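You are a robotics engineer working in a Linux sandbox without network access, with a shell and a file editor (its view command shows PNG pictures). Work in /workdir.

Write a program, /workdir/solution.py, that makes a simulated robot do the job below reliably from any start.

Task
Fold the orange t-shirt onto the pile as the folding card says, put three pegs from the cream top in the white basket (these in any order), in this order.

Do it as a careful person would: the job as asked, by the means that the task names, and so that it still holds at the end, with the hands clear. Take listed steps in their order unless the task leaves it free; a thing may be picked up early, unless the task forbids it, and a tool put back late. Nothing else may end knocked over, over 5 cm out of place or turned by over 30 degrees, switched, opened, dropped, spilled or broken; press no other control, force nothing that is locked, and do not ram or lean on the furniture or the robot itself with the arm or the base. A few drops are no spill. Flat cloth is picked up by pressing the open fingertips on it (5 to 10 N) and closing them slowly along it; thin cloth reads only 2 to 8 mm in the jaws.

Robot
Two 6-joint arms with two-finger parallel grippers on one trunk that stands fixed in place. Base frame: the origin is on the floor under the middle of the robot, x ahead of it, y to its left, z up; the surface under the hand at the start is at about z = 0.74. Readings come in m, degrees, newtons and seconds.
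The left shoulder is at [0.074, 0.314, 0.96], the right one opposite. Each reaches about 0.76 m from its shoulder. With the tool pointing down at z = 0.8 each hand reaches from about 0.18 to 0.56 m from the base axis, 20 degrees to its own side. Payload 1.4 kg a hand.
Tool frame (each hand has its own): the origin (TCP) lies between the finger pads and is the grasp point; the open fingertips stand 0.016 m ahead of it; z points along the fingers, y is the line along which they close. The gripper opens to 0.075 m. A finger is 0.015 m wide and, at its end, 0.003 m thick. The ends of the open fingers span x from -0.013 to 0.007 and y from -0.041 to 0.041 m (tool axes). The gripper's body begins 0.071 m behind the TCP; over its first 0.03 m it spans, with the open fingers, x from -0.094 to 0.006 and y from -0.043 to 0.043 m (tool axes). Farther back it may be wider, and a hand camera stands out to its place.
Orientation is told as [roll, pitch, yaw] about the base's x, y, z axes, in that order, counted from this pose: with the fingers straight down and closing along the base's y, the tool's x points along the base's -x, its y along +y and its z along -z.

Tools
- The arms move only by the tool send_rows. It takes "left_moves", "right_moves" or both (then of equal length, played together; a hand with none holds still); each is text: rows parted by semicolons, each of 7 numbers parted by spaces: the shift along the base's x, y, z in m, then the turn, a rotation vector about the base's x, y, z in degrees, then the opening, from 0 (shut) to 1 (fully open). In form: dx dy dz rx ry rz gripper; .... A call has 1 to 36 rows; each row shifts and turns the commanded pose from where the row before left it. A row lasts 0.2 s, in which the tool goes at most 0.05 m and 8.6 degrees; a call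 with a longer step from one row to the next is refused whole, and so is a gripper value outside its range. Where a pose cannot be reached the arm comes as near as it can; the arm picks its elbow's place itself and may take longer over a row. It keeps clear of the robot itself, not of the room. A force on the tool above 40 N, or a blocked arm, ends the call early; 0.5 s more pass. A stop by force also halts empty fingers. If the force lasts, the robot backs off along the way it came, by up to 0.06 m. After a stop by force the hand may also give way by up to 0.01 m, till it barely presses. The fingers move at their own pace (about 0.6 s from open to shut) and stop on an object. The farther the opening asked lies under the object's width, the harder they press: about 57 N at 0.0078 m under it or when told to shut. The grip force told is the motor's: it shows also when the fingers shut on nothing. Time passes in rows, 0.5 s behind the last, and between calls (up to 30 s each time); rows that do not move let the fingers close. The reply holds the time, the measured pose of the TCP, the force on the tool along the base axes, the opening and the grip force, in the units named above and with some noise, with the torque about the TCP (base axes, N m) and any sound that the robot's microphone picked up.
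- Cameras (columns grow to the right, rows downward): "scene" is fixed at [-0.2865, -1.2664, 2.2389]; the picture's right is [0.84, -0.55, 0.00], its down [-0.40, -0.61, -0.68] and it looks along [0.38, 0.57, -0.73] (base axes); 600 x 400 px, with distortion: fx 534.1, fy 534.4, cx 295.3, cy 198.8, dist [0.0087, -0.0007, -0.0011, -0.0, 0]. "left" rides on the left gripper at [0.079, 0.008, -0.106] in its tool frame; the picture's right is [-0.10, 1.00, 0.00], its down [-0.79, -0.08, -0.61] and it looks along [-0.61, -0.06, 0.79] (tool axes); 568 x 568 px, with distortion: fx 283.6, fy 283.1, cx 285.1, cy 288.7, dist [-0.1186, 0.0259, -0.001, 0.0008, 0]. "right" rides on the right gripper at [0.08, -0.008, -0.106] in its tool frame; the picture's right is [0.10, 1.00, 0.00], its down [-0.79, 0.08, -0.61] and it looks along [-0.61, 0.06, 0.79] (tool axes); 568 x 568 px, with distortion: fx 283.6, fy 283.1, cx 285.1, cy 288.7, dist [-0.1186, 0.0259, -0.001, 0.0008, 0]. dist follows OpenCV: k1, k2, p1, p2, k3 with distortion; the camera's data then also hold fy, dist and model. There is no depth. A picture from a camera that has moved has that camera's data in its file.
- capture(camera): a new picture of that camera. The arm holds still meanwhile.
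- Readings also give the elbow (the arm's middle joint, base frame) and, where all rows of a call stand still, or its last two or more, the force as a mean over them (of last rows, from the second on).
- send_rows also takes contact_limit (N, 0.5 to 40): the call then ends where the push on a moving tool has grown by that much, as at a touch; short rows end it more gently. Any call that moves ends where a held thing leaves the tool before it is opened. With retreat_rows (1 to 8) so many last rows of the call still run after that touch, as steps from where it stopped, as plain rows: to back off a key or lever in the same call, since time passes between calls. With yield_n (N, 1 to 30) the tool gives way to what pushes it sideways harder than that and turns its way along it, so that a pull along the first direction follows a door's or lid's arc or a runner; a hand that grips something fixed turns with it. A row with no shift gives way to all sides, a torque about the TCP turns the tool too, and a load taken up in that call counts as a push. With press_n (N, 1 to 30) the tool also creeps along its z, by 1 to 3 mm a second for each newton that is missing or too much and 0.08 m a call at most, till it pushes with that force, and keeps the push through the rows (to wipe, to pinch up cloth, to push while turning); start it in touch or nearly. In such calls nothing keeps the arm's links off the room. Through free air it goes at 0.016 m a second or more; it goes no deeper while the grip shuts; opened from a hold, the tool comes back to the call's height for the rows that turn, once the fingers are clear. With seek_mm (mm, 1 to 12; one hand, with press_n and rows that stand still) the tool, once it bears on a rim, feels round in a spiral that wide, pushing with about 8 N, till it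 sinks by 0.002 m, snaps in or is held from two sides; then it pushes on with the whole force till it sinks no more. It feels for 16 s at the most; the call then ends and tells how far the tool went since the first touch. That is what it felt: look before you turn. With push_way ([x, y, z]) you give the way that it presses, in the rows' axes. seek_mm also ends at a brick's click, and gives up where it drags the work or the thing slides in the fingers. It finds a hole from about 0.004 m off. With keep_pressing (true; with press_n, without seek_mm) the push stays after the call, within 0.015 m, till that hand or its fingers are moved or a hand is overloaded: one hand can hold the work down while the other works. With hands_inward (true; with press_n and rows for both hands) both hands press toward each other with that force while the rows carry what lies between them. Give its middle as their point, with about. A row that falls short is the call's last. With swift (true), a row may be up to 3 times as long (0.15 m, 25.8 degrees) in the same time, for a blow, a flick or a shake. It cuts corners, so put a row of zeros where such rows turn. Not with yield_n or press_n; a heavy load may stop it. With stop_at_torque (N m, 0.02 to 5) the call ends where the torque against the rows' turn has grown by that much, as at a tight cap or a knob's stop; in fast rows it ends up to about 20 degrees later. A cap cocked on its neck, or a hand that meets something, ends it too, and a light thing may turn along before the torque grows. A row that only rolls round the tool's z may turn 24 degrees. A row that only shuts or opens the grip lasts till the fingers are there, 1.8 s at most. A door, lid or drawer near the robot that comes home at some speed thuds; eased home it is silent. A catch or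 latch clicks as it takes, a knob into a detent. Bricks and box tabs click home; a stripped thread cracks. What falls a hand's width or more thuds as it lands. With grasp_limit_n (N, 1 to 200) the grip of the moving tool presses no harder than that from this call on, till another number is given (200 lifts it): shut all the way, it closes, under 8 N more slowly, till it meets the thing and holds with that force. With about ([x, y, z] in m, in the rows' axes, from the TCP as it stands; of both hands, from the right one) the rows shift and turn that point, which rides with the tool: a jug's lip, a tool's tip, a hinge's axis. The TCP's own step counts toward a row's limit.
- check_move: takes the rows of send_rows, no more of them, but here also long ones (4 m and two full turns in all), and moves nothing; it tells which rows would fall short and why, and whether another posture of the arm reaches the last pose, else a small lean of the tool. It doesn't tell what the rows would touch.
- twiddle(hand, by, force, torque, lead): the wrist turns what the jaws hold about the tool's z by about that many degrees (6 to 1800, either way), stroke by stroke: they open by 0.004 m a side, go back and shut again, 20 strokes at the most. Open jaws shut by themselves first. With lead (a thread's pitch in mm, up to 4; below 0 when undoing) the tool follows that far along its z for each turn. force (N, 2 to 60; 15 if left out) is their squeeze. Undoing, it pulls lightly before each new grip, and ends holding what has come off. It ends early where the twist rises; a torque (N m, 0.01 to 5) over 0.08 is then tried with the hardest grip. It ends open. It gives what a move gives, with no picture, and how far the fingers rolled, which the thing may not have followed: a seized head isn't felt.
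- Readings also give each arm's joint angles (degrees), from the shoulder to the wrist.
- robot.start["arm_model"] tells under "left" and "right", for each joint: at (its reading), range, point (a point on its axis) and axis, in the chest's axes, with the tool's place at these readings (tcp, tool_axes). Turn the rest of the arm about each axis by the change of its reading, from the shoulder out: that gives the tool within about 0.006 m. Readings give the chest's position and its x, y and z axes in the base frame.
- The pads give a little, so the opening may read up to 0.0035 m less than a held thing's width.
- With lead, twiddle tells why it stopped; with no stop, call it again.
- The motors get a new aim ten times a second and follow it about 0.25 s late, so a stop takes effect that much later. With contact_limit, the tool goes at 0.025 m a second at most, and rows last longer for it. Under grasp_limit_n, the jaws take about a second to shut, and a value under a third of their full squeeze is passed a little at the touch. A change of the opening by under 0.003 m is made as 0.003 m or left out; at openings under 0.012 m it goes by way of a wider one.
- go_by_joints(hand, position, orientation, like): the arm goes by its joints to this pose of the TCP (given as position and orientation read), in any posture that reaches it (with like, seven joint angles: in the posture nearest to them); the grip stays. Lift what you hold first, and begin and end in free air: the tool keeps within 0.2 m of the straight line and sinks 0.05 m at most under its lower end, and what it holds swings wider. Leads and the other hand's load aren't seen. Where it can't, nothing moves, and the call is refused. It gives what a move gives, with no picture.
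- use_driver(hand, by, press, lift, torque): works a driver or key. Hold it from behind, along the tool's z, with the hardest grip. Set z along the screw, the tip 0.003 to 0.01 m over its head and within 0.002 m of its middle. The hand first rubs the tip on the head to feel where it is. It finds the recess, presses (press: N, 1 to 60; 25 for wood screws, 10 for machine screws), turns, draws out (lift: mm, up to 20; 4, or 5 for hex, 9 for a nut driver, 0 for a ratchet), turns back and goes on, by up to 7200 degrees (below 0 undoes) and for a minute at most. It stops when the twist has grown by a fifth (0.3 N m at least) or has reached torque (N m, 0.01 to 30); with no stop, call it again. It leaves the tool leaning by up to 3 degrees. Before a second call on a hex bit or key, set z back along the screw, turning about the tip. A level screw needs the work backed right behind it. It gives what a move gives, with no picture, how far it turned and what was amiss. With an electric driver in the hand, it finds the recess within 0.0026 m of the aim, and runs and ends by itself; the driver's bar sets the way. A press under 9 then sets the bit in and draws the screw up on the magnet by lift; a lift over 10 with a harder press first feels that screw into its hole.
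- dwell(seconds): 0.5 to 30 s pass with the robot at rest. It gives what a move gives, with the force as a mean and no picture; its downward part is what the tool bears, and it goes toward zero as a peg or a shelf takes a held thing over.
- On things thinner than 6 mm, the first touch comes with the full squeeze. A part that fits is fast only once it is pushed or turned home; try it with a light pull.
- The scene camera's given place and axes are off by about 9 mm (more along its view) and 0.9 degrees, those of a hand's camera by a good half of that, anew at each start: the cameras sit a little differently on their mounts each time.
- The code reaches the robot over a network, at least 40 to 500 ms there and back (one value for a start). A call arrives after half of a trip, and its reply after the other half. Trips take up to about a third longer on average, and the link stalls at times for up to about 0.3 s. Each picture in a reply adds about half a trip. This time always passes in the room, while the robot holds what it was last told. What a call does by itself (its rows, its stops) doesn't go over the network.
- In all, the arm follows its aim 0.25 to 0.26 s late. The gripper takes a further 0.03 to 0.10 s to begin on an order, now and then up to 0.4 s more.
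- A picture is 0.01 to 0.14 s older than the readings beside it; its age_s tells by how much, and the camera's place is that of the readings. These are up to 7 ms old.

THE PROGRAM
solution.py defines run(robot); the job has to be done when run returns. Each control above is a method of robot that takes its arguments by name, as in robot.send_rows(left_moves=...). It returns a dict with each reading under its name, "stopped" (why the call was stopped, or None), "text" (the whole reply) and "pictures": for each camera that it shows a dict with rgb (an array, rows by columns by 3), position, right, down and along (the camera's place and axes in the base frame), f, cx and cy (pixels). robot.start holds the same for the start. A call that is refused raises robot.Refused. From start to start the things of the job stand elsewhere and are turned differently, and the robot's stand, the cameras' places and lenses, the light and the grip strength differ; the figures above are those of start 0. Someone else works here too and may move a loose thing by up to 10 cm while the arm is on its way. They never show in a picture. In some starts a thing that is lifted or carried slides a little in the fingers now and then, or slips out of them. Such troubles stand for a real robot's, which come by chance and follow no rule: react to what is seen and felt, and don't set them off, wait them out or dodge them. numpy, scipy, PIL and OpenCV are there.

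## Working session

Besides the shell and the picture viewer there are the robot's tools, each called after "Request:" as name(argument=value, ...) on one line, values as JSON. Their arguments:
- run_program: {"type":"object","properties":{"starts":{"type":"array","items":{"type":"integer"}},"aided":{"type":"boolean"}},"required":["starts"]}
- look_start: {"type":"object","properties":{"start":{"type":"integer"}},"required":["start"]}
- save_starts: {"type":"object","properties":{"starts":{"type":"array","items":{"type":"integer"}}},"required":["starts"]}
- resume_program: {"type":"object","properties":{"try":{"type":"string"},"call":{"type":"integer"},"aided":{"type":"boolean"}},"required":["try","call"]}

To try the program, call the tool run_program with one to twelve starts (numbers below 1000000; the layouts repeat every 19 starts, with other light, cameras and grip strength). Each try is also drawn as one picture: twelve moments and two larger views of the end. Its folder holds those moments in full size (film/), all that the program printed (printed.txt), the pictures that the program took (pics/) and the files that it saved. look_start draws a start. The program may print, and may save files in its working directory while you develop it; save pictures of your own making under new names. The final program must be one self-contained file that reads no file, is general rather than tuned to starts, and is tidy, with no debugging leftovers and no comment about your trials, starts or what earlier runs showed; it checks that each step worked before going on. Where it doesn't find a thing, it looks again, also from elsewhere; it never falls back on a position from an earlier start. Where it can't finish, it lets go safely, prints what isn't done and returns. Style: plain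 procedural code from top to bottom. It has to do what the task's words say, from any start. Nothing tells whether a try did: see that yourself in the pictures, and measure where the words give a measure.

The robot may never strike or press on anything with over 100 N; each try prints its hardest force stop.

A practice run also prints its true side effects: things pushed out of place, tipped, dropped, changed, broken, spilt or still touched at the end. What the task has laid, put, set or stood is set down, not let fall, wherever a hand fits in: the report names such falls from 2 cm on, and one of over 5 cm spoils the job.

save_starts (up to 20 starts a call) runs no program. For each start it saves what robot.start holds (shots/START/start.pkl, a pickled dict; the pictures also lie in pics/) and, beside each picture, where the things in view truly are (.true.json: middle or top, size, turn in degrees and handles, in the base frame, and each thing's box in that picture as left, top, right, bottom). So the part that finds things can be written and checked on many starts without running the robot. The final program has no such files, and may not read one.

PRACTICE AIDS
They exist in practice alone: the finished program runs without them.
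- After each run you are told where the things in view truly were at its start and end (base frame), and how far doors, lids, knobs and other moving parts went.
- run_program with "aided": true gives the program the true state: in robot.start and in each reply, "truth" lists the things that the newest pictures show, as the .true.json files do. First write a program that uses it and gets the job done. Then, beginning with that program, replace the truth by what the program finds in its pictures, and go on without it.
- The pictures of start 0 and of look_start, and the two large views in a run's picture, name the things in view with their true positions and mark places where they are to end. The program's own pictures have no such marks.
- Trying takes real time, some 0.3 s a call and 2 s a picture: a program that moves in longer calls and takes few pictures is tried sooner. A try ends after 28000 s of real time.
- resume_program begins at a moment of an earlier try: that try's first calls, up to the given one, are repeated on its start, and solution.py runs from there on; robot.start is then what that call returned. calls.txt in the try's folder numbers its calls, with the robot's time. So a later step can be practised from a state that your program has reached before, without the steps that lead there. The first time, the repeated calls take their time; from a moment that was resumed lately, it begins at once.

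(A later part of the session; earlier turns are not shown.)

View /workdir/v/card.png

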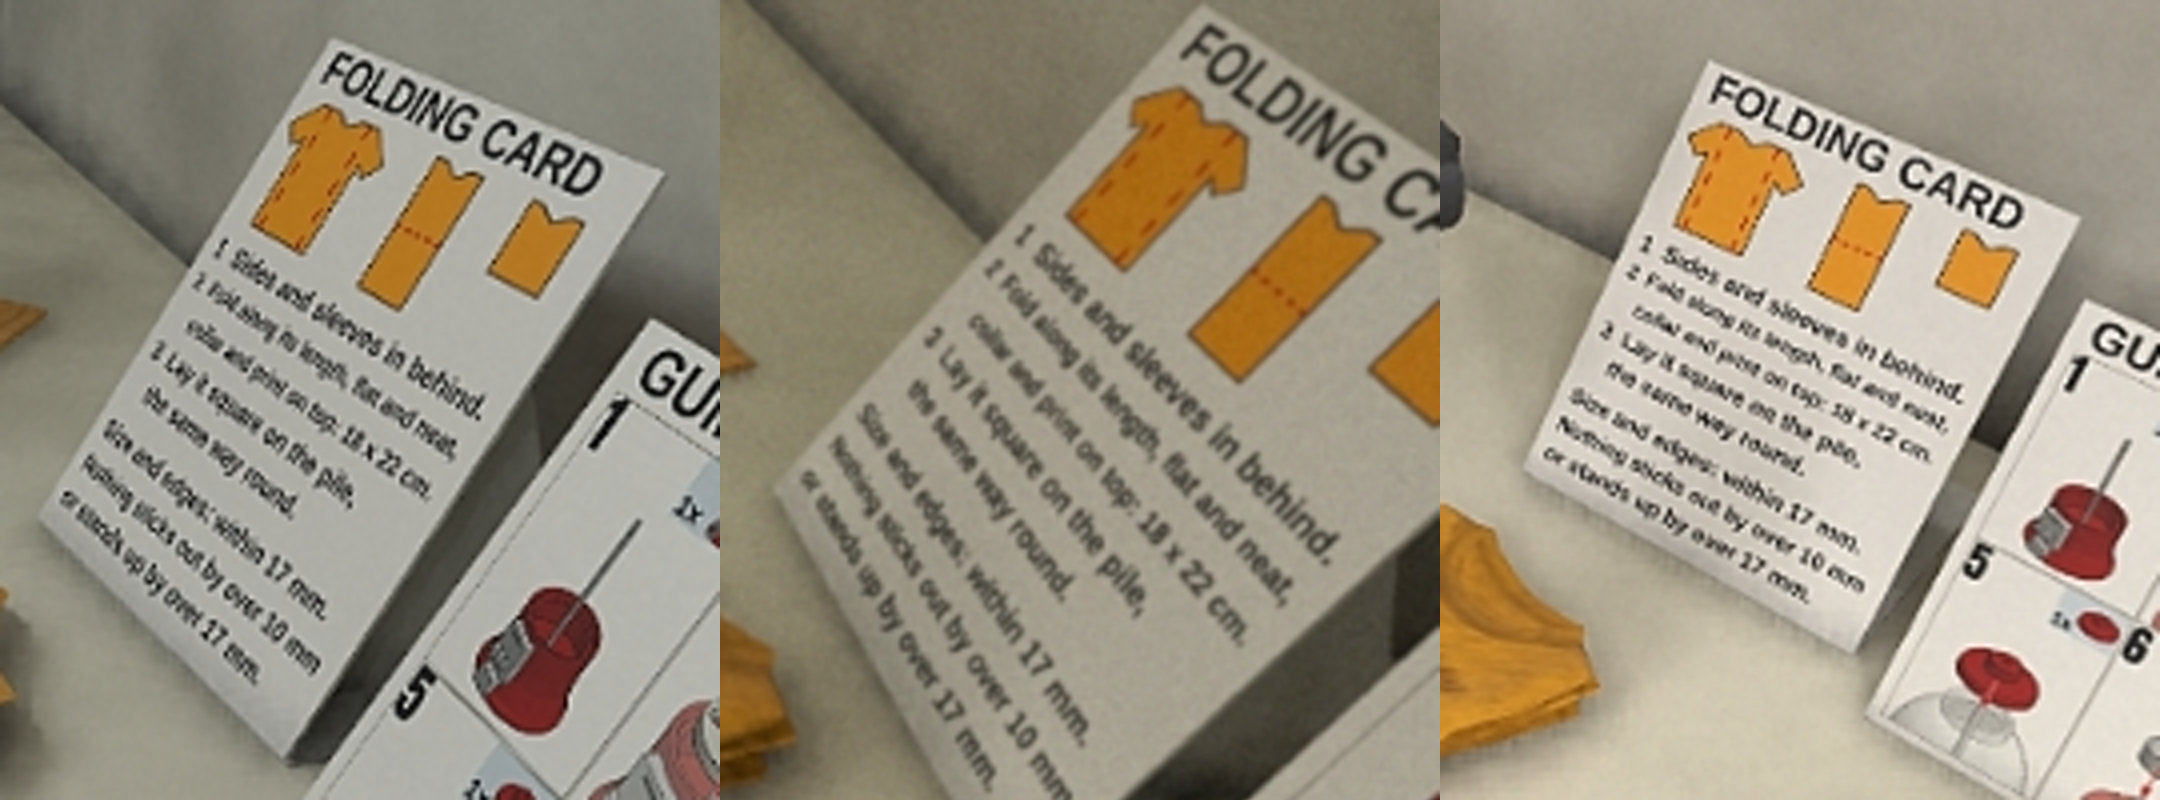

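View /workdir/v/r.png

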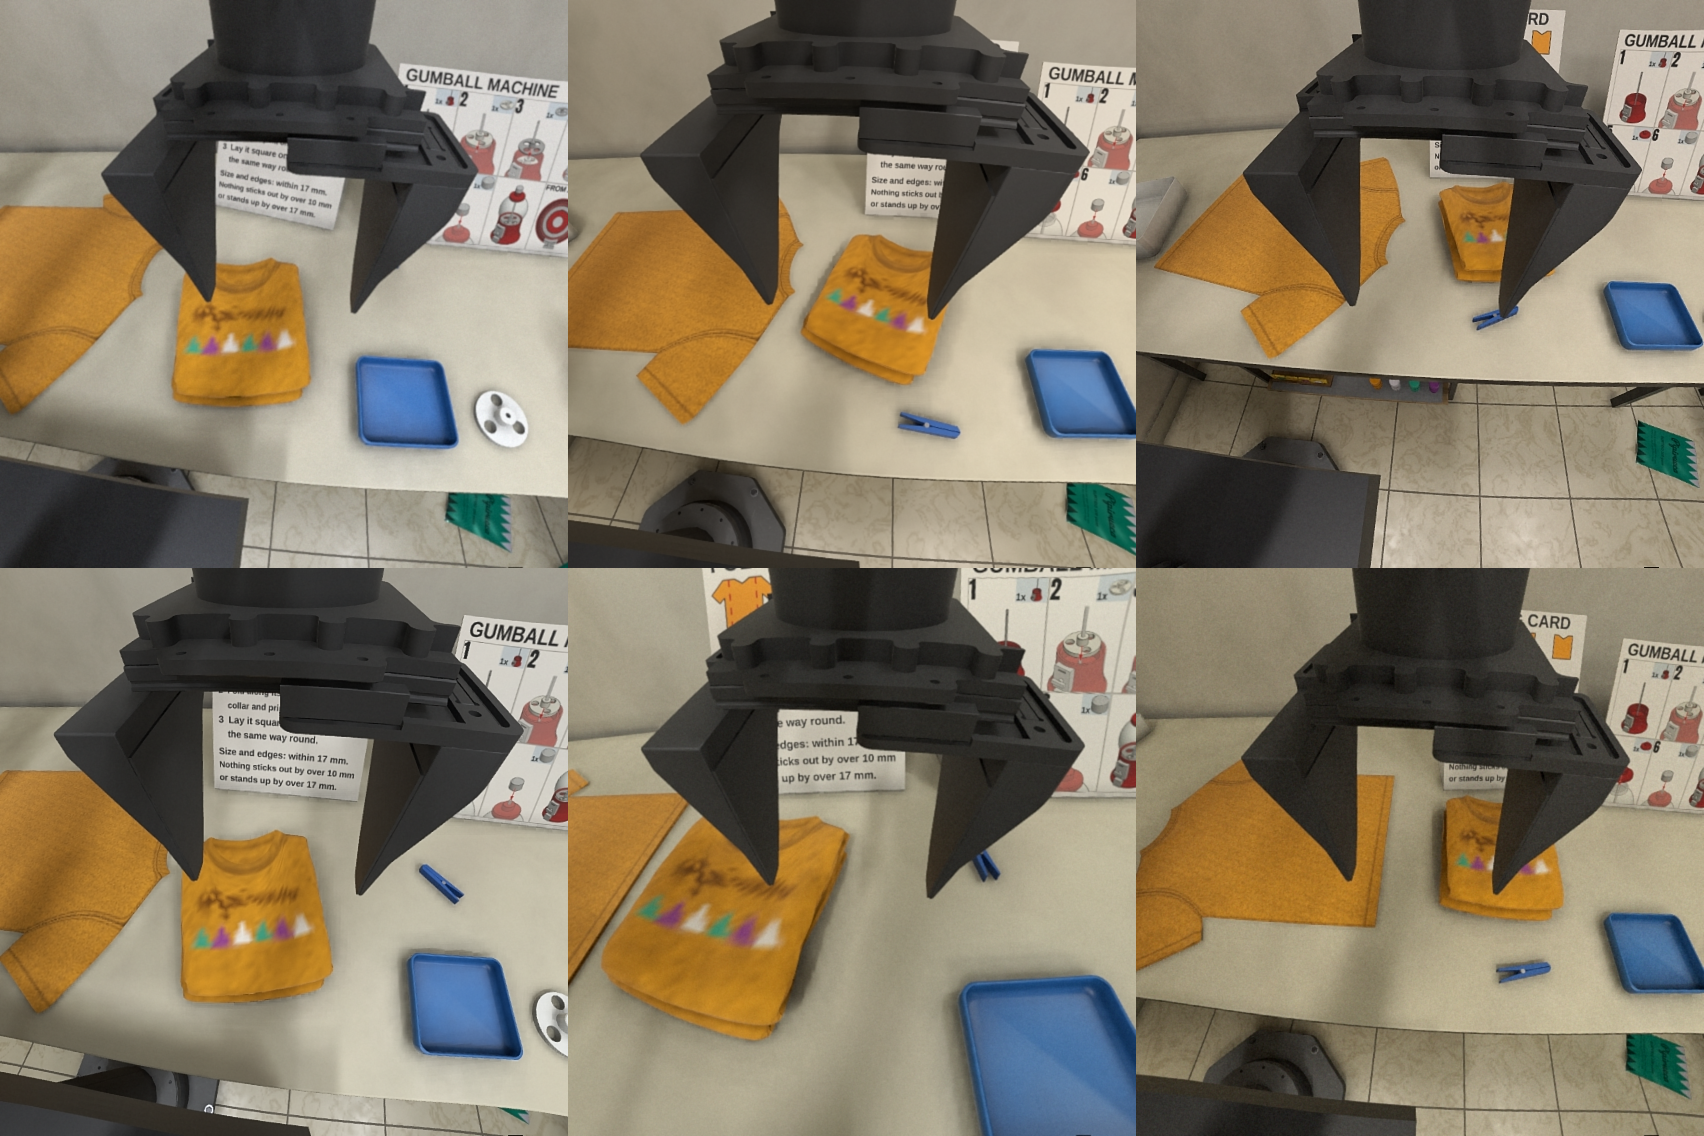

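```bash
cd /workdir
cat > lib0.py <<'EOF'
import time, pickle
import numpy as np, cv2
from scipy.spatial.transform import Rotation as Rot
DOWN = np.diag([-1.0, 1.0, -1.0])
HANDS = ("left", "right")
S = {}
LOG = []
def ori(rpy): return Rot.from_euler("xyz", rpy, degrees=True).as_matrix() @ DOWN
def note(r, tag):
    S["last"] = r
    LOG.append((tag, r, {h: (S[h][0].copy(), S[h][1].copy(), S[h][2]) for h in HANDS}))
    return r
def begin(robot):
    S["robot"] = robot
    r = robot.start
    for h in HANDS:
        S[h] = [np.array(r[h + "_position"]), ori(r[h + "_orientation"]), min(1, r[h + "_width"] / 0.075)]
    S["t0"] = time.time()
    note(r, "start")
def show(tag):
    r = S["last"]
    print(f"{tag} t={r['t']} wall={time.time()-S['t0']:.0f} stop={r['stopped']}")
    for h in HANDS:
        e = np.array(r[h + "_position"]) - S[h][0]
        a = Rot.from_matrix(ori(r[h + "_orientation"]) @ S[h][1].T).as_rotvec(degrees=True)
        print("   ", h[0], r[h + "_position"], "err", np.round(e * 1000, 1), np.round(a, 1), "F", r[h + "_force"], "w", r[h + "_width"], r[h + "_gripper_force"])
def move(tag="", n=None, step=0.045, hold=0, **kw):
    goals = {h: kw.pop(h) for h in HANDS if h in kw}
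    need = 1
    d = {}
    for h, (p, R, g) in goals.items():
        p = S[h][0] if p is None else np.array(p, float)
        R = S[h][1] if R is None else R
        g = S[h][2] if g is None else g
        rv = Rot.from_matrix(R @ S[h][1].T).as_rotvec(degrees=True)
        d[h] = (p - S[h][0], rv, S[h][2], g)
        need = max(need, int(np.ceil(np.linalg.norm(d[h][0]) / step)), int(np.ceil(np.linalg.norm(rv) / 8)))
        S[h] = [p, R, g]
    n = max(n or 1, need)
    args = {}
    for h, (dp, rv, g0, g1) in d.items():
        rows = [list(dp / n) + list(rv / n) + [g0 + (g1 - g0) * (i + 1) / n] for i in range(n)] + [[0] * 6 + [g1]] * hold
        args[h + "_moves"] = "; ".join(" ".join(f"{v:.5f}" for v in row) for row in rows)
    r = note(S["robot"].send_rows(**args, **kw), tag)
    show(tag)
    return r
def cap(c, tag=""):
    return note(S["robot"].capture(camera=c), "cap " + c + " " + tag)
def dump(name="log.pkl"):
    pickle.dump(LOG, open(name, "wb"))
EOF
cat > e1.py <<'EOF'
def run(robot):
    begin(robot)
    r = move("look", left=([0.33, 0.12, 1.03], ori([0, 10, 0]), 1), right=([0.33, -0.25, 1.03], ori([0, 10, 0]), 1))
    print(r["text"]); print(list(r.keys()), list(r["pictures"].keys()))
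    for c in ("left", "right", "scene"): cap(c)
    show("caps")
    move("still", left=(None, None, None), right=(None, None, None), n=3)
    move("above", left=([0.27, 0.06, 0.82], ori([0, 0, 0]), 0.6), right=([0.32, -0.28, 0.82], ori([0, 0, 0]), 0.6))
    for c in ("left", "right"): cap(c)
    move("down", left=([0.27, 0.06, 0.765], None, None), right=([0.32, -0.28, 0.765], None, None))
    r = move("press", left=(None, None, None), right=(None, None, None), n=8, press_n=6)
    print(r["text"])
    r = move("close", left=(None, None, 0), right=(None, None, 0), n=10, hold=3, press_n=6)
    print(r["text"])
    for c in ("left", "right"): cap(c)
    move("lift", left=([0.30, 0.06, 0.84], None, None), right=([0.34, -0.28, 0.84], None, None), step=0.02)
    for c in ("left", "right", "scene"): cap(c)
    print(S["last"].get("truth"))
    dump()
EOF
cat lib0.py e1.py > solution.py; pip list 2>/dev/null | head -50; which gcc g++ cc
```

```text
which: no gcc in (/usr/local/sbin:/usr/local/bin:/usr/sbin:/usr/bin:/sbin:/bin)
which: no g++ in (/usr/local/sbin:/usr/local/bin:/usr/sbin:/usr/bin:/sbin:/bin)
which: no cc in (/usr/local/sbin:/usr/local/bin:/usr/sbin:/usr/bin:/sbin:/bin)
```

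Request:
run_program(starts=[0], aided=true)

```text
start 0: the program crashed; ended at 2 s after 4 calls; force stops 0; side effects: none; picture: runs/002_start0/film.png
truly, at the start (base frame, m): orange t-shirt middle [0.465, -0.079, 0.742], its own corners (two of the hem, then the upper outer ends) [[0.63, -0.312, 0.742], [0.297, -0.309, 0.742], [0.213, 0.038, 0.743], [0.718, 0.034, 0.743]], the middle of its top edge [0.466, 0.124, 0.742], 100% lying open; peg middle [0.22, -0.562, 0.746], turned -78.0 degrees; white basket top [0.424, 0.294, 0.744], turned -95.0 degrees; peg middle [0.338, 0.467, 0.746], turned -148.0 degrees; peg middle [0.436, 0.449, 0.746], turned 176.0 degrees; folded orange t-shirt middle [0.397, -0.503, 0.771], turned -92.0 degrees; folded orange t-shirt middle [0.395, -0.503, 0.75], turned -95.0 degrees; white basket middle [0.424, 0.294, 0.765], turned -95.0 degrees; blue scrap tray middle [0.28, -0.71, 0.751], turned -90.0 degrees
truly, at the end (base frame, m): orange t-shirt middle [0.465, -0.079, 0.742], its own corners (two of the hem, then the upper outer ends) [[0.63, -0.312, 0.742], [0.297, -0.309, 0.742], [0.213, 0.038, 0.743], [0.718, 0.034, 0.743]], the middle of its top edge [0.466, 0.124, 0.742], 100% lying open; peg middle [0.22, -0.562, 0.746], turned -78.0 degrees; white basket top [0.424, 0.294, 0.744], turned -95.0 degrees; peg middle [0.338, 0.467, 0.746], turned -148.0 degrees; peg middle [0.436, 0.449, 0.746], turned 176.0 degrees; folded orange t-shirt middle [0.397, -0.503, 0.771], turned -92.0 degrees; white basket middle [0.424, 0.294, 0.765], turned -95.0 degrees; folded orange t-shirt middle [0.395, -0.503, 0.75], turned -95.0 degrees
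look t=1.6 wall=2 stop=None
    l [0.2723, 0.3311, 1.0164] err [-57.7 211.1 -13.6] [-0.2 -6.5 -0.6] F [-3.5, -0.9, -1.7] w 0.075 0.1
    r [0.3074, -0.3464, 1.0155] err [-22.6 -96.4 -14.5] [ 0.3 -6.2  0.1] F [-4.4, 0.0, -2.2] w 0.075 0.0
t: 1.6
left_position: [0.2723, 0.3311, 1.0164]
left_orientation: [-0.2, 3.5, -0.6]
left_force: [-3.5, -0.9, -1.7]
left_moment: [-0.03, -0.04, -0.04]
left_width: 0.075
left_gripper_force: 0.1
left_joint angles: [-6.7, 0.4, 0.0, 96.6, 86.4, 90.2, -7.2]
left_elbow: [0.082, 0.303, 1.224]
left hand out of reach, approached as far as the arm can: row 5 (row 5: joint 4 at its end (1 is at the shoulder); short by 0.043 m and 1.0 degrees)
right_position: [0.3074, -0.3464, 1.0155]
right_orientation: [0.3, 3.8, 0.1]
right_force: [-4.4, 0.0, -2.2]
right_moment: [0.02, -0.04, 0.03]
right_width: 0.075
right_gripper_force: 0.0
right_joint angles: [-8.8, 8.8, 0.0, 87.7, 87.2, 90.3, -8.9]
right_elbow: [0.1202, -0.309, 1.2211]
right hand out of reach, approached as far as the arm can: row 5 (row 5: joint 4 at its end (1 is at the shoulder); short by 0.02 m and 1.0 degrees)
left joints allow a turn about the tool's z of: [50.0, -70.0]
right joints allow a turn about the tool's z of: [130.0, -110.0]
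chest position: [-0.0001, -0.0002, 0.9599]
chest axes: [[1.0, 0.0, 0.0], [0.0, 1.0, 0.0], [0.0, 0.0, 1.0]]
['stopped', 'text', 't', 'left_position', 'left_orientation', 'left_force', 'left_moment', 'left_width', 'left_gripper_force', 'left_joint angles', 'left_elbow', 'left hand out of reach, approached as far as the arm can', 'right_position', 'right_orientation', 'right_force', 'right_moment', 'right_width', 'right_gripper_force', 'right_joint angles', 'right_elbow', 'right hand out of reach, approached as far as the arm can', "left joints allow a turn about the tool's z of", "right joints allow a turn about the tool's z of", 'chest position', 'chest axes', 'truth', 'pictures'] []
Traceback (most recent call last):
  File "solution.py", line 56, in run
    show("caps")
    ~~~~^^^^^^^^
  File "solution.py", line 22, in show
    print(f"{tag} t={r['t']} wall={time.time()-S['t0']:.0f} stop={r['stopped']}")
                     ~^^^^^
KeyError: 't'
```

```bash
cd /workdir; ls runs/002_start0 runs/002_start0/*/; cat runs/002_start0/calls.txt | cut -c1-200; cat > kin.py <<'EOF'
import numpy as np, pickle
from scipy.spatial.transform import Rotation as Rot
DOWN = np.diag([-1.0, 1.0, -1.0])
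def ori(rpy): return Rot.from_euler("xyz", rpy, degrees=True).as_matrix() @ DOWN
J=[0,1,3,4,5,6]
def model(start,h):
    m=start['arm_model'][h]
    c=np.array(start['chest position'])
    return dict(at=np.radians(np.array(m['at'])[J]),lim=np.radians(np.array(m['range'])[J]),pt=np.array(m['point'])[J]+c,ax=np.array(m['axis'])[J]/np.linalg.norm(np.array(m['axis'])[J],axis=1)[:,None],tcp=np.array(m['tcp'])+c,R=Rot.from_matrix(np.array(m['tool_axes']).T).as_matrix())
def rod(a,t):
    K=np.array([[0,-a[2],a[1]],[a[2],0,-a[0]],[-a[1],a[0],0]])
    return np.eye(3)+np.sin(t)*K+(1-np.cos(t))*K@K
def fk(m,q,full=False):
    R=np.eye(3);t=np.zeros(3);P=[];A=[]
    for i in range(6):
        P.append(R@m['pt'][i]+t);A.append(R@m['ax'][i])
        Q=rod(m['ax'][i],q[i]-m['at'][i])
        t=t+R@(m['pt'][i]-Q@m['pt'][i]);R=R@Q
    p=R@m['tcp']+t
    if full: return p,R@m['R'],np.array(P),np.array(A)
    return p,R@m['R']
def ik(m,p,R,q=None,it=60):
    q=m['at'].copy() if q is None else q.copy()
    for k in range(it):
        pp,RR,P,A=fk(m,q,True)
        e=np.r_[p-pp,0.2*Rot.from_matrix(R@RR.T).as_rotvec()]
        if np.linalg.norm(e)<1e-4: break
        Jm=np.vstack([np.cross(A,pp-P).T,0.2*A.T])
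        dq=np.linalg.solve(Jm.T@Jm+2e-4*np.eye(6),Jm.T@e)
        dq*=min(1,0.4/np.abs(dq).max())
        q=np.clip(q+dq,m['lim'][:,0],m['lim'][:,1])
    return q,np.linalg.norm(e)
EOF
python3 -c "
from kin import *
s=pickle.load(open('shots/0/start.pkl','rb'))
m=model(s,'right')
print(fk(m,np.radians([0,0,90,90,90,0]),True))
print(fk(m,np.radians([-8.8,8.8,87.7,87.2,90.3,-8.9])))
for z in (0.755,0.8,0.9,1.0,1.1):
  for yaw in (0,90):
    o=[]
    for t in (-15,0,15,30,45):
        R=Rot.from_euler('y',-t,degrees=True).as_matrix()@ori([0,0,yaw])
        ok=[r for r in np.arange(0.05,0.8,0.01) if ik(m,np.array([0.06+r,-0.3,z]),R)[1]<1e-3]
        o.append((t,round(min(ok),2),round(max(ok),2)) if ok else (t,))
    print(z,yaw,[tuple(map(float,x)) for x in o])
"

```

```text
runs/002_start0:
calls.txt
film
film.png
pics
printed.txt
solution.py

runs/002_start0/film/:
00_0s.png
01_0s.png
02_0s.png
03_2s.png
04_2s.png
05_2s.png
06_2s.png
07_2s.png
08_2s.png
09_2s.png
10_2s.png
11_2s.png

runs/002_start0/pics/:
000_left.json
000_left.png
000_right.json
000_right.png
000_scene.json
000_scene.png
002_left.json
002_left.png
003_right.json
003_right.png
004_scene.json
004_scene.png
1 1.6 s send_rows
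2 1.7 s capture
3 1.9 s capture
4 2.1 s capture
(array([ 0.28088612, -0.30024683,  1.04361218]), array([[-9.99999997e-01, -1.92031045e-05, -7.60764728e-05],
       [-1.92056188e-05,  9.99999999e-01,  3.30490081e-05],
       [ 7.60758381e-05,  3.30504691e-05, -9.99999997e-01]]), array([[ 0.0599    , -0.3002    ,  0.919     ],
       [ 0.07992418, -0.30015322,  0.9599    ],
       [ 0.07988969, -0.3001908 ,  1.22384721],
       [ 0.32493324, -0.30018796,  1.28392407],
       [ 0.36444199, -0.30014882,  1.20987228],
       [ 0.32487072, -0.30017061,  1.17462225]]), array([[ 0.00000000e+00,  0.00000000e+00,  1.00000000e+00],
       [ 1.51192840e-05,  1.00000000e+00,  0.00000000e+00],
       [ 1.51192840e-05,  1.00000000e+00,  2.04945955e-18],
       [ 1.51192840e-05,  1.00000000e+00, -7.78218293e-18],
       [-9.99999997e-01,  1.51192840e-05,  7.82071172e-05],
       [-9.03458428e-05,  1.18395340e-05, -9.99999996e-01]]))
(array([ 0.30747499, -0.34633846,  1.01573109]), array([[-0.99790669, -0.00177512, -0.06464583],
       [-0.00208626,  0.99998656,  0.00474577],
       [ 0.06463653,  0.00487071, -0.99789699]]))
0.755 0 [(-15.0, 0.05, 0.42), (0.0, 0.06, 0.49), (15.0, 0.12, 0.55), (30.0, 0.19, 0.61), (45.0, 0.25, 0.67)]
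0.755 90 [(-15.0, 0.05, 0.46), (0.0, 0.09, 0.53), (15.0, 0.16, 0.59), (30.0, 0.22, 0.65), (45.0, 0.05, 0.7)]
0.8 0 [(-15.0, 0.05, 0.42), (0.0, 0.05, 0.48), (15.0, 0.06, 0.55), (30.0, 0.15, 0.61), (45.0, 0.24, 0.67)]
0.8 90 [(-15.0, 0.05, 0.45), (0.0, 0.05, 0.52), (15.0, 0.11, 0.59), (30.0, 0.2, 0.65), (45.0, 0.05, 0.7)]
0.9 0 [(-15.0, 0.05, 0.36), (0.0, 0.05, 0.45), (15.0, 0.05, 0.52), (30.0, 0.05, 0.59), (45.0, 0.11, 0.65)]
0.9 90 [(-15.0, 0.05, 0.39), (0.0, 0.05, 0.49), (15.0, 0.05, 0.56), (30.0, 0.06, 0.63), (45.0, 0.05, 0.69)]
1.0 0 [(-15.0,), (0.0, 0.09, 0.35), (15.0, 0.07, 0.46), (30.0, 0.05, 0.54), (45.0, 0.05, 0.61)]
1.0 90 [(-15.0,), (0.0, 0.13, 0.39), (15.0, 0.1, 0.51), (30.0, 0.11, 0.59), (45.0, 0.13, 0.66)]
1.1 0 [(-15.0,), (0.0,), (15.0,), (30.0, 0.12, 0.46), (45.0, 0.07, 0.54)]
1.1 90 [(-15.0,), (0.0,), (15.0, 0.26, 0.35), (30.0, 0.15, 0.51), (45.0, 0.15, 0.6)]
```

```bash
cd /workdir; python3 - <<'EOF'
s=open('lib0.py').read()
s=s.replace('''    S["last"] = r
''','''    if "t" in r: S["last"] = r
''')
open('lib0.py','w').write(s)
s=open('e1.py').read()
s=s.replace("[0.33, 0.12, 1.03], ori([0, 10, 0])","[0.30, 0.12, 1.0], ori([0, 0, 0])").replace("[0.33, -0.25, 1.03], ori([0, 10, 0])","[0.33, -0.25, 1.0], ori([0, 0, 0])")
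s=s.replace('''    print(r["text"]); print(list(r.keys()), list(r["pictures"].keys()))
''','').replace('''    print(S["last"].get("truth"))
''','')
open('e1.py','w').write(s)
EOF
cat lib0.py e1.py > solution.py
```

```text
(no output)
```

Request:
run_program(starts=[0], aided=true)

```text
start 0: the program ran to its end; ended at 25 s after 17 calls; force stops 0; side effects: prize shirt is still touched; picture: runs/003_start0/film.png
truly, at the start (base frame, m): orange t-shirt middle [0.465, -0.079, 0.742], its own corners (two of the hem, then the upper outer ends) [[0.63, -0.312, 0.742], [0.297, -0.309, 0.742], [0.213, 0.038, 0.743], [0.718, 0.034, 0.743]], the middle of its top edge [0.466, 0.124, 0.742], 100% lying open; peg middle [0.22, -0.562, 0.746], turned -78.0 degrees; white basket top [0.424, 0.294, 0.744], turned -95.0 degrees; peg middle [0.338, 0.467, 0.746], turned -148.0 degrees; peg middle [0.436, 0.449, 0.746], turned 176.0 degrees; folded orange t-shirt middle [0.397, -0.503, 0.771], turned -92.0 degrees; folded orange t-shirt middle [0.395, -0.503, 0.75], turned -95.0 degrees; white basket middle [0.424, 0.294, 0.765], turned -95.0 degrees; blue scrap tray middle [0.28, -0.71, 0.751], turned -90.0 degrees
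truly, at the end (base frame, m): orange t-shirt middle [0.458, -0.082, 0.753], its own corners (two of the hem, then the upper outer ends) [[0.62, -0.315, 0.742], [0.316, -0.287, 0.781], [0.258, 0.05, 0.753], [0.703, 0.032, 0.742]], the middle of its top edge [0.45, 0.117, 0.742], 96% lying open; peg middle [0.22, -0.562, 0.746], turned -78.0 degrees; white basket top [0.424, 0.294, 0.744], turned -95.0 degrees; peg middle [0.338, 0.467, 0.746], turned -148.0 degrees; peg middle [0.436, 0.449, 0.746], turned 176.0 degrees; folded orange t-shirt middle [0.395, -0.503, 0.75], turned -95.0 degrees; folded orange t-shirt middle [0.397, -0.503, 0.771], turned -92.0 degrees; white basket middle [0.424, 0.294, 0.765], turned -95.0 degrees; blue scrap tray middle [0.28, -0.71, 0.751], turned -90.0 degrees
.4 wall=40 stop=None
    l [0.2707, 0.0562, 0.7618] err [ 0.7 -3.8 -3.2] [-0.9 -0.2 -0.2] F [-0.2, -0.5, 8.4] w 0.0449 0.1
    r [0.325, -0.2778, 0.7576] err [ 5.   2.2 -7.4] [ 0.2 -0.8 -0.1] F [-1.2, 1.2, 8.7] w 0.0449 0.0
t: 9.4
left_position: [0.2707, 0.0562, 0.7618]
left_orientation: [-0.9, -0.2, -0.2]
left_force: [-0.2, -0.5, 8.4]
left_mean force: [-0.03, 0.57, 4.44]
left_moment: [0.01, 0.0, -0.01]
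left_width: 0.0449
left_gripper_force: 0.1
left_joint angles: [43.5, 34.3, 0.0, 113.7, 31.3, 89.5, 43.4]
left_elbow: [0.182, 0.184, 1.1782]
right_position: [0.325, -0.2778, 0.7576]
right_orientation: [0.2, -0.8, -0.1]
right_force: [-1.2, 1.2, 8.7]
right_mean force: [-0.7, 0.64, 4.72]
right_moment: [-0.12, -0.01, -0.03]
right_width: 0.0449
right_gripper_force: 0.0
right_joint angles: [4.0, 28.3, 0.0, 125.7, 25.2, 89.9, 4.1]
right_elbow: [0.2049, -0.2899, 1.1922]
left joints allow a turn about the tool's z of: [140.0, -70.0]
right joints allow a turn about the tool's z of: [120.0, -130.0]
chest position: [-0.0002, -0.0001, 0.9599]
chest axes: [[1.0, 0.0, 0.0002], [0.0, 1.0, -0.0001], [-0.0002, 0.0001, 1.0]]
close t=22.4 wall=174 stop=None
    l [0.273, 0.049, 0.7608] err [  3.  -11.   -4.2] [-2.7 -0.6 -0.2] F [-0.7, -0.2, 7.8] w 0.0018 57.0
    r [0.3253, -0.2779, 0.7574] err [ 5.3  2.1 -7.6] [ 0.2 -0.9  0. ] F [0.0, 0.4, 7.5] w 0.0043 10.5
t: 22.4
left_position: [0.273, 0.049, 0.7608]
left_orientation: [-2.7, -0.6, -0.2]
left_force: [-0.7, -0.2, 7.8]
left_mean force: [-0.58, 0.24, 8.2]
left_moment: [0.03, 0.02, 0.01]
left_width: 0.0018
left_gripper_force: 57.0
left_joint angles: [43.6, 34.4, 0.0, 113.7, 29.6, 88.5, 43.4]
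left_elbow: [0.1831, 0.1829, 1.1779]
right_position: [0.3253, -0.2779, 0.7574]
right_orientation: [0.2, -0.9, 0.0]
right_force: [0.0, 0.4, 7.5]
right_mean force: [-0.41, 0.43, 8.42]
right_moment: [-0.06, -0.04, 0.0]
right_width: 0.0043
right_gripper_force: 10.5
right_joint angles: [4.0, 28.3, 0.0, 125.7, 25.1, 89.9, 4.1]
right_elbow: [0.2049, -0.2899, 1.1922]
left joints allow a turn about the tool's z of: [170.0, -70.0]
right joints allow a turn about the tool's z of: [120.0, -130.0]
chest position: [-0.0002, -0.0001, 0.9599]
chest axes: [[1.0, 0.0, 0.0002], [0.0, 1.0, -0.0001], [-0.0002, 0.0001, 1.0]]
lift t=24.4 wall=195 stop=None
    l [0.2981, 0.053, 0.8126] err [ -1.9  -7.  -27.4] [-1.3  0.2  0.3] F [-0.2, -1.6, -1.8] w 0.0018 57.0
    r [0.3377, -0.276, 0.8148] err [ -2.3   4.  -25.2] [ 0.5  0.3 -0.1] F [0.7, 0.8, -1.9] w 0.0042 10.5
```

```bash
cd /workdir; head -24 runs/003_start0/printed.txt; ls runs/003_start0 runs/003_start0/pics | tr '\n' ' '; cat > mont.py <<'EOF'
import sys, cv2, numpy as np, glob
# mont.py out cols scale files...   hand pictures are turned upright
out,cols,sc=sys.argv[1],int(sys.argv[2]),float(sys.argv[3])
ims=[]
for f in sys.argv[4:]:
    im=cv2.imread(f)
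    if f.endswith(('_left.png','_right.png')): im=im[::-1,::-1].copy()
    h=int(568*sc); im=cv2.resize(im,(int(im.shape[1]*h/im.shape[0]),h),interpolation=cv2.INTER_AREA if sc<1 else cv2.INTER_CUBIC)
    cv2.putText(im,f.split('/')[-1][:-4],(3,14),0,0.5,(0,255,255),1)
    ims.append(im)
rows=[np.hstack(ims[i:i+cols]) for i in range(0,len(ims),cols)]
W=max(r.shape[1] for r in rows)
cv2.imwrite(out,np.vstack([np.pad(r,((0,0),(0,W-r.shape[1]),(0,0))) for r in rows]))
EOF
python3 mont.py v/a.png 4 0.75 runs/003_start0/pics/0{02,03,07,08,12,13,15,16}*.png
```

```text
look t=2.4 wall=3 stop=None
    l [0.2965, 0.1216, 0.9997] err [-3.5  1.6 -0.3] [-0.9 -0.3 -1.8] F [-4.0, 0.8, -1.6] w 0.075 0.1
    r [0.3243, -0.2523, 0.9989] err [-5.7 -2.3 -1.1] [0.2 0.6 1. ] F [-4.2, -0.8, -1.9] w 0.075 0.0
caps t=2.4 wall=8 stop=None
    l [0.2965, 0.1216, 0.9997] err [-3.5  1.6 -0.3] [-0.9 -0.3 -1.8] F [-4.0, 0.8, -1.6] w 0.075 0.1
    r [0.3243, -0.2523, 0.9989] err [-5.7 -2.3 -1.1] [0.2 0.6 1. ] F [-4.2, -0.8, -1.9] w 0.075 0.0
still t=4.2 wall=10 stop=None
    l [0.2952, 0.1211, 0.9999] err [-4.8  1.1 -0.1] [-0.7  0.  -0.7] F [-3.5, 1.6, -2.4] w 0.075 0.1
    r [0.325, -0.2512, 0.9994] err [-5.  -1.2 -0.6] [0.2 0.4 0.2] F [-3.8, -0.6, -1.6] w 0.075 0.0
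above t=5.8 wall=11 stop=None
    l [0.2653, 0.0626, 0.8262] err [-4.7  2.6  6.2] [ 0.   0.8 -0.9] F [-0.1, -0.5, 1.4] w 0.0449 0.1
    r [0.3131, -0.2769, 0.8244] err [-6.9  3.1  4.4] [ 0.1  1.4 -0.3] F [0.1, 0.8, 1.1] w 0.0449 0.1
down t=7.2 wall=16 stop=None
    l [0.2658, 0.0607, 0.7719] err [-4.2  0.7  6.9] [ 0.1  0.9 -0.2] F [0.2, 0.1, 1.6] w 0.0449 0.1
    r [0.3169, -0.2782, 0.7702] err [-3.1  1.8  5.2] [ 0.1  0.8 -0.1] F [-0.2, 1.8, 1.3] w 0.0449 0.1
press t=9.4 wall=40 stop=None
    l [0.2707, 0.0562, 0.7618] err [ 0.7 -3.8 -3.2] [-0.9 -0.2 -0.2] F [-0.2, -0.5, 8.4] w 0.0449 0.1
    r [0.325, -0.2778, 0.7576] err [ 5.   2.2 -7.4] [ 0.2 -0.8 -0.1] F [-1.2, 1.2, 8.7] w 0.0449 0.0
t: 9.4
left_position: [0.2707, 0.0562, 0.7618]
left_orientation: [-0.9, -0.2, -0.2]
left_force: [-0.2, -0.5, 8.4]
left_mean force: [-0.03, 0.57, 4.44]
left_moment: [0.01, 0.0, -0.01]
runs/003_start0: calls.txt film film.png log.pkl pics printed.txt solution.py  runs/003_start0/pics: 000_left.json 000_left.png 000_right.json 000_right.png 000_scene.json 000_scene.png 002_left.json 002_left.png 003_right.json 003_right.png 004_scene.json 004_scene.png 007_left.json 007_left.png 008_right.json 008_right.png 014_left.json 014_left.png 015_right.json 015_right.png 017_left.json 017_left.png 018_right.json 018_right.png 019_scene.json 019_scene.png [ WARN:0@0.242] global loadsave.cpp:275 findDecoder imread_('runs/003_start0/pics/012*.png'): can't open/read file: check file path/integrity
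Traceback (most recent call last):
  File "/workdir/mont.py", line 8, in <module>
    h=int(568*sc); im=cv2.resize(im,(int(im.shape[1]*h/im.shape[0]),h),interpolation=cv2.INTER_AREA if sc<1 else cv2.INTER_CUBIC)
                                         ^^^^^^^^
AttributeError: 'NoneType' object has no attribute 'shape'
```

View /workdir/v/a.png

```text
The path /workdir/v/a.png does not exist. Please provide a valid path.
```

View /workdir/runs/003_start0/film.png

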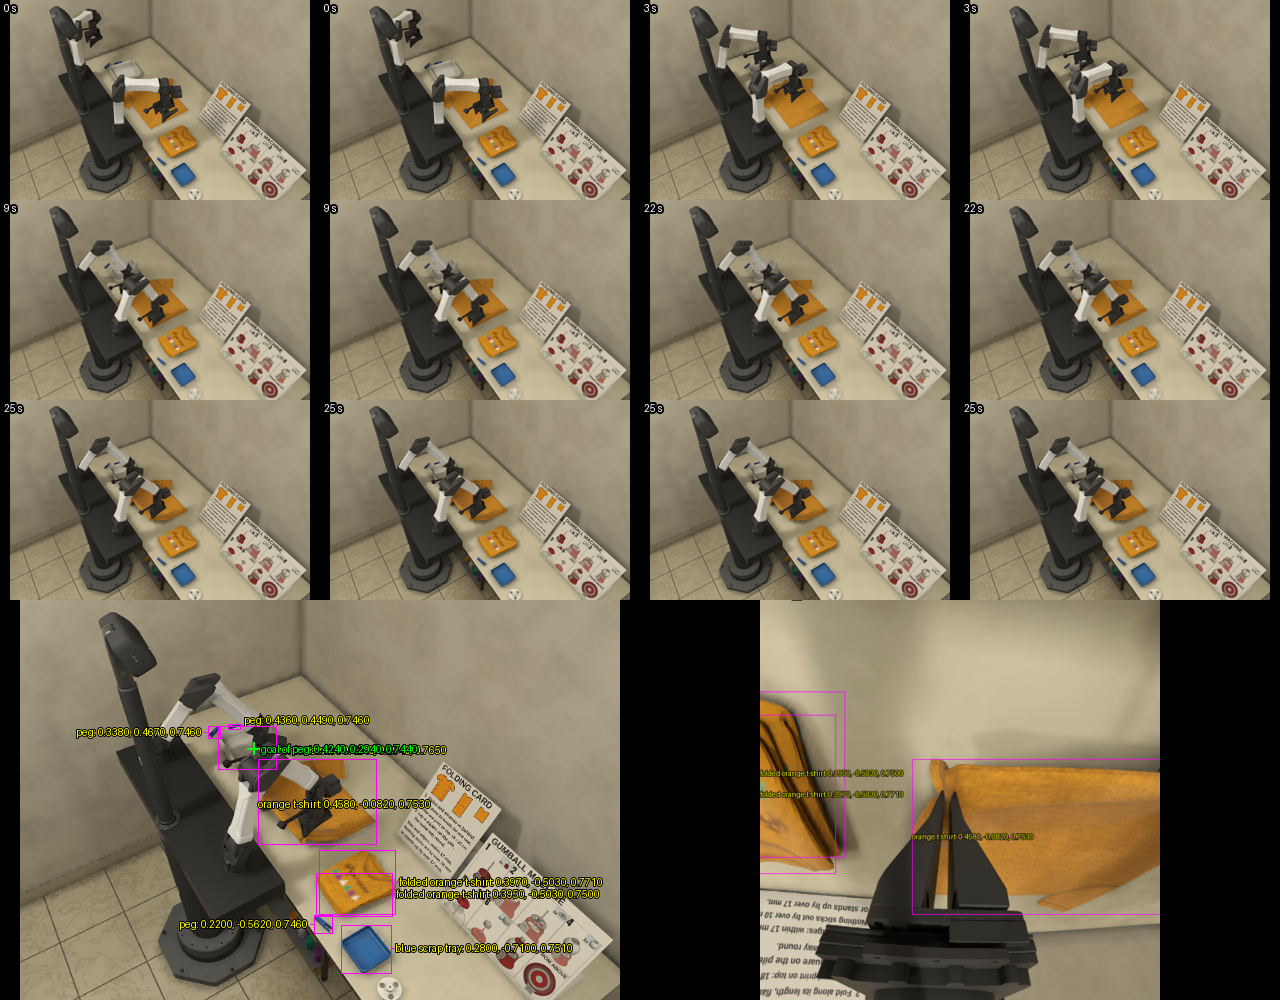

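```bash
cd /workdir; python3 mont.py v/a.png 4 0.75 runs/003_start0/pics/0{02,03,07,08,14,15,17,18}*.png; cat runs/003_start0/calls.txt | tr '\n' ';'
```

```text
1 2.4 s send_rows;2 2.5 s capture;3 2.7 s capture;4 2.9 s capture;5 4.2 s send_rows;6 5.8 s send_rows;7 5.9 s capture;8 6.1 s capture;9 7.2 s send_rows;10 9.4 s send_rows;11 22.4 s send_rows;12 22.5 s capture;13 22.7 s capture;14 24.4 s send_rows;15 24.5 s capture;16 24.7 s capture;17 24.9 s capture;
```

View /workdir/v/a.png

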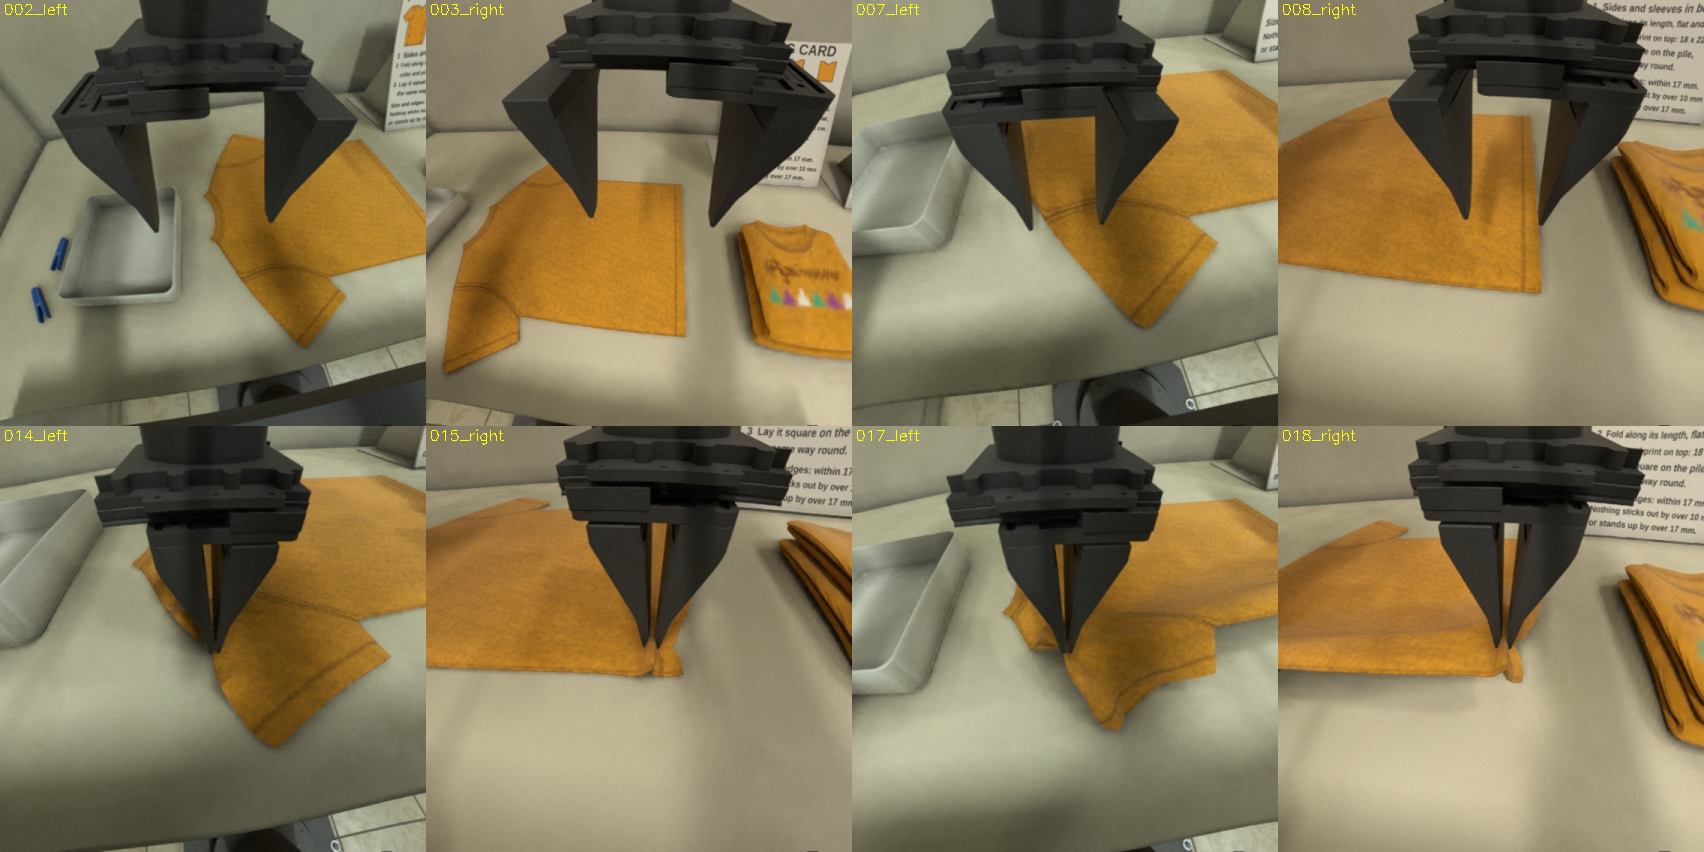

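```bash
cd /workdir; cat > viz.py <<'EOF'
import numpy as np, cv2, pickle, json
from scipy.spatial.transform import Rotation as Rot
def camR(p): 
    return Rot.from_matrix(np.array([p['right'],p['down'],p['along']]).T).as_matrix()
def K(p): return np.array([[p['f'],0,p['cx']],[0,p.get('fy',p['f']),p['cy']],[0,0,1.]])
def project(p,X,R=None,c=None):
    R=camR(p) if R is None else R; c=np.array(p['position']) if c is None else c
    Y=(np.asarray(X,float)-c)@R
    z=np.maximum(Y[...,2],1e-3); x=Y[...,0]/z; y=Y[...,1]/z
    k1,k2,p1,p2,k3=p['dist']; r2=x*x+y*y
    bad=(Y[...,2]<0.01)|(r2>3.5)
    d=1+k1*r2+k2*r2*r2+k3*r2**3
    u=p['f']*(x*d+2*p1*x*y+p2*(r2+2*x*x))+p['cx']; v=p['fy']*(y*d+p1*(r2+2*y*y)+2*p2*x*y)+p['cy']
    return np.stack([np.where(bad,-1e4,u),np.where(bad,-1e4,v)],-1)
def ortho(p,z=0.742,xr=(0.1,0.85),yr=(-0.75,0.55),res=0.002,R=None,c=None):
    xs=np.arange(xr[1],xr[0],-res); ys=np.arange(yr[1],yr[0],-res)
    X,Y=np.meshgrid(xs,ys,indexing='ij')
    uv=project(p,np.stack([X,Y,X*0+z],-1),R,c).astype(np.float32)
    im=cv2.remap(p['rgb'],uv[...,0],uv[...,1],cv2.INTER_LINEAR)
    return im,lambda x,y:(int(round((yr[1]-y)/res)),int(round((xr[1]-x)/res)))
def loadpic(f):
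    p=json.load(open(f[:-4]+'.json')); p['rgb']=cv2.imread(f)[:,:,::-1].copy(); return p
EOF
python3 - <<'EOF'
from viz import *
import glob
T=json.load(open('shots/0/pics/000_scene.true.json'))['things'][0]
ims=[]
for f in ['002_left','003_right','004_scene','007_left','008_right','000_right']:
    p=loadpic(f'runs/003_start0/pics/{f}.png')
    im,px=ortho(p,xr=(0.15,0.8),yr=(-0.45,0.25),res=0.0014)
    for c in T['own_corners']+[T['neck']]: cv2.circle(im,px(*c[:2]),3,(0,0,255),-1)
    ims.append(im)
cv2.imwrite('v/a.png',np.vstack([np.hstack(ims[:3]),np.hstack(ims[3:])])[:,:,::-1])
EOF
```

```text
(no output)
```

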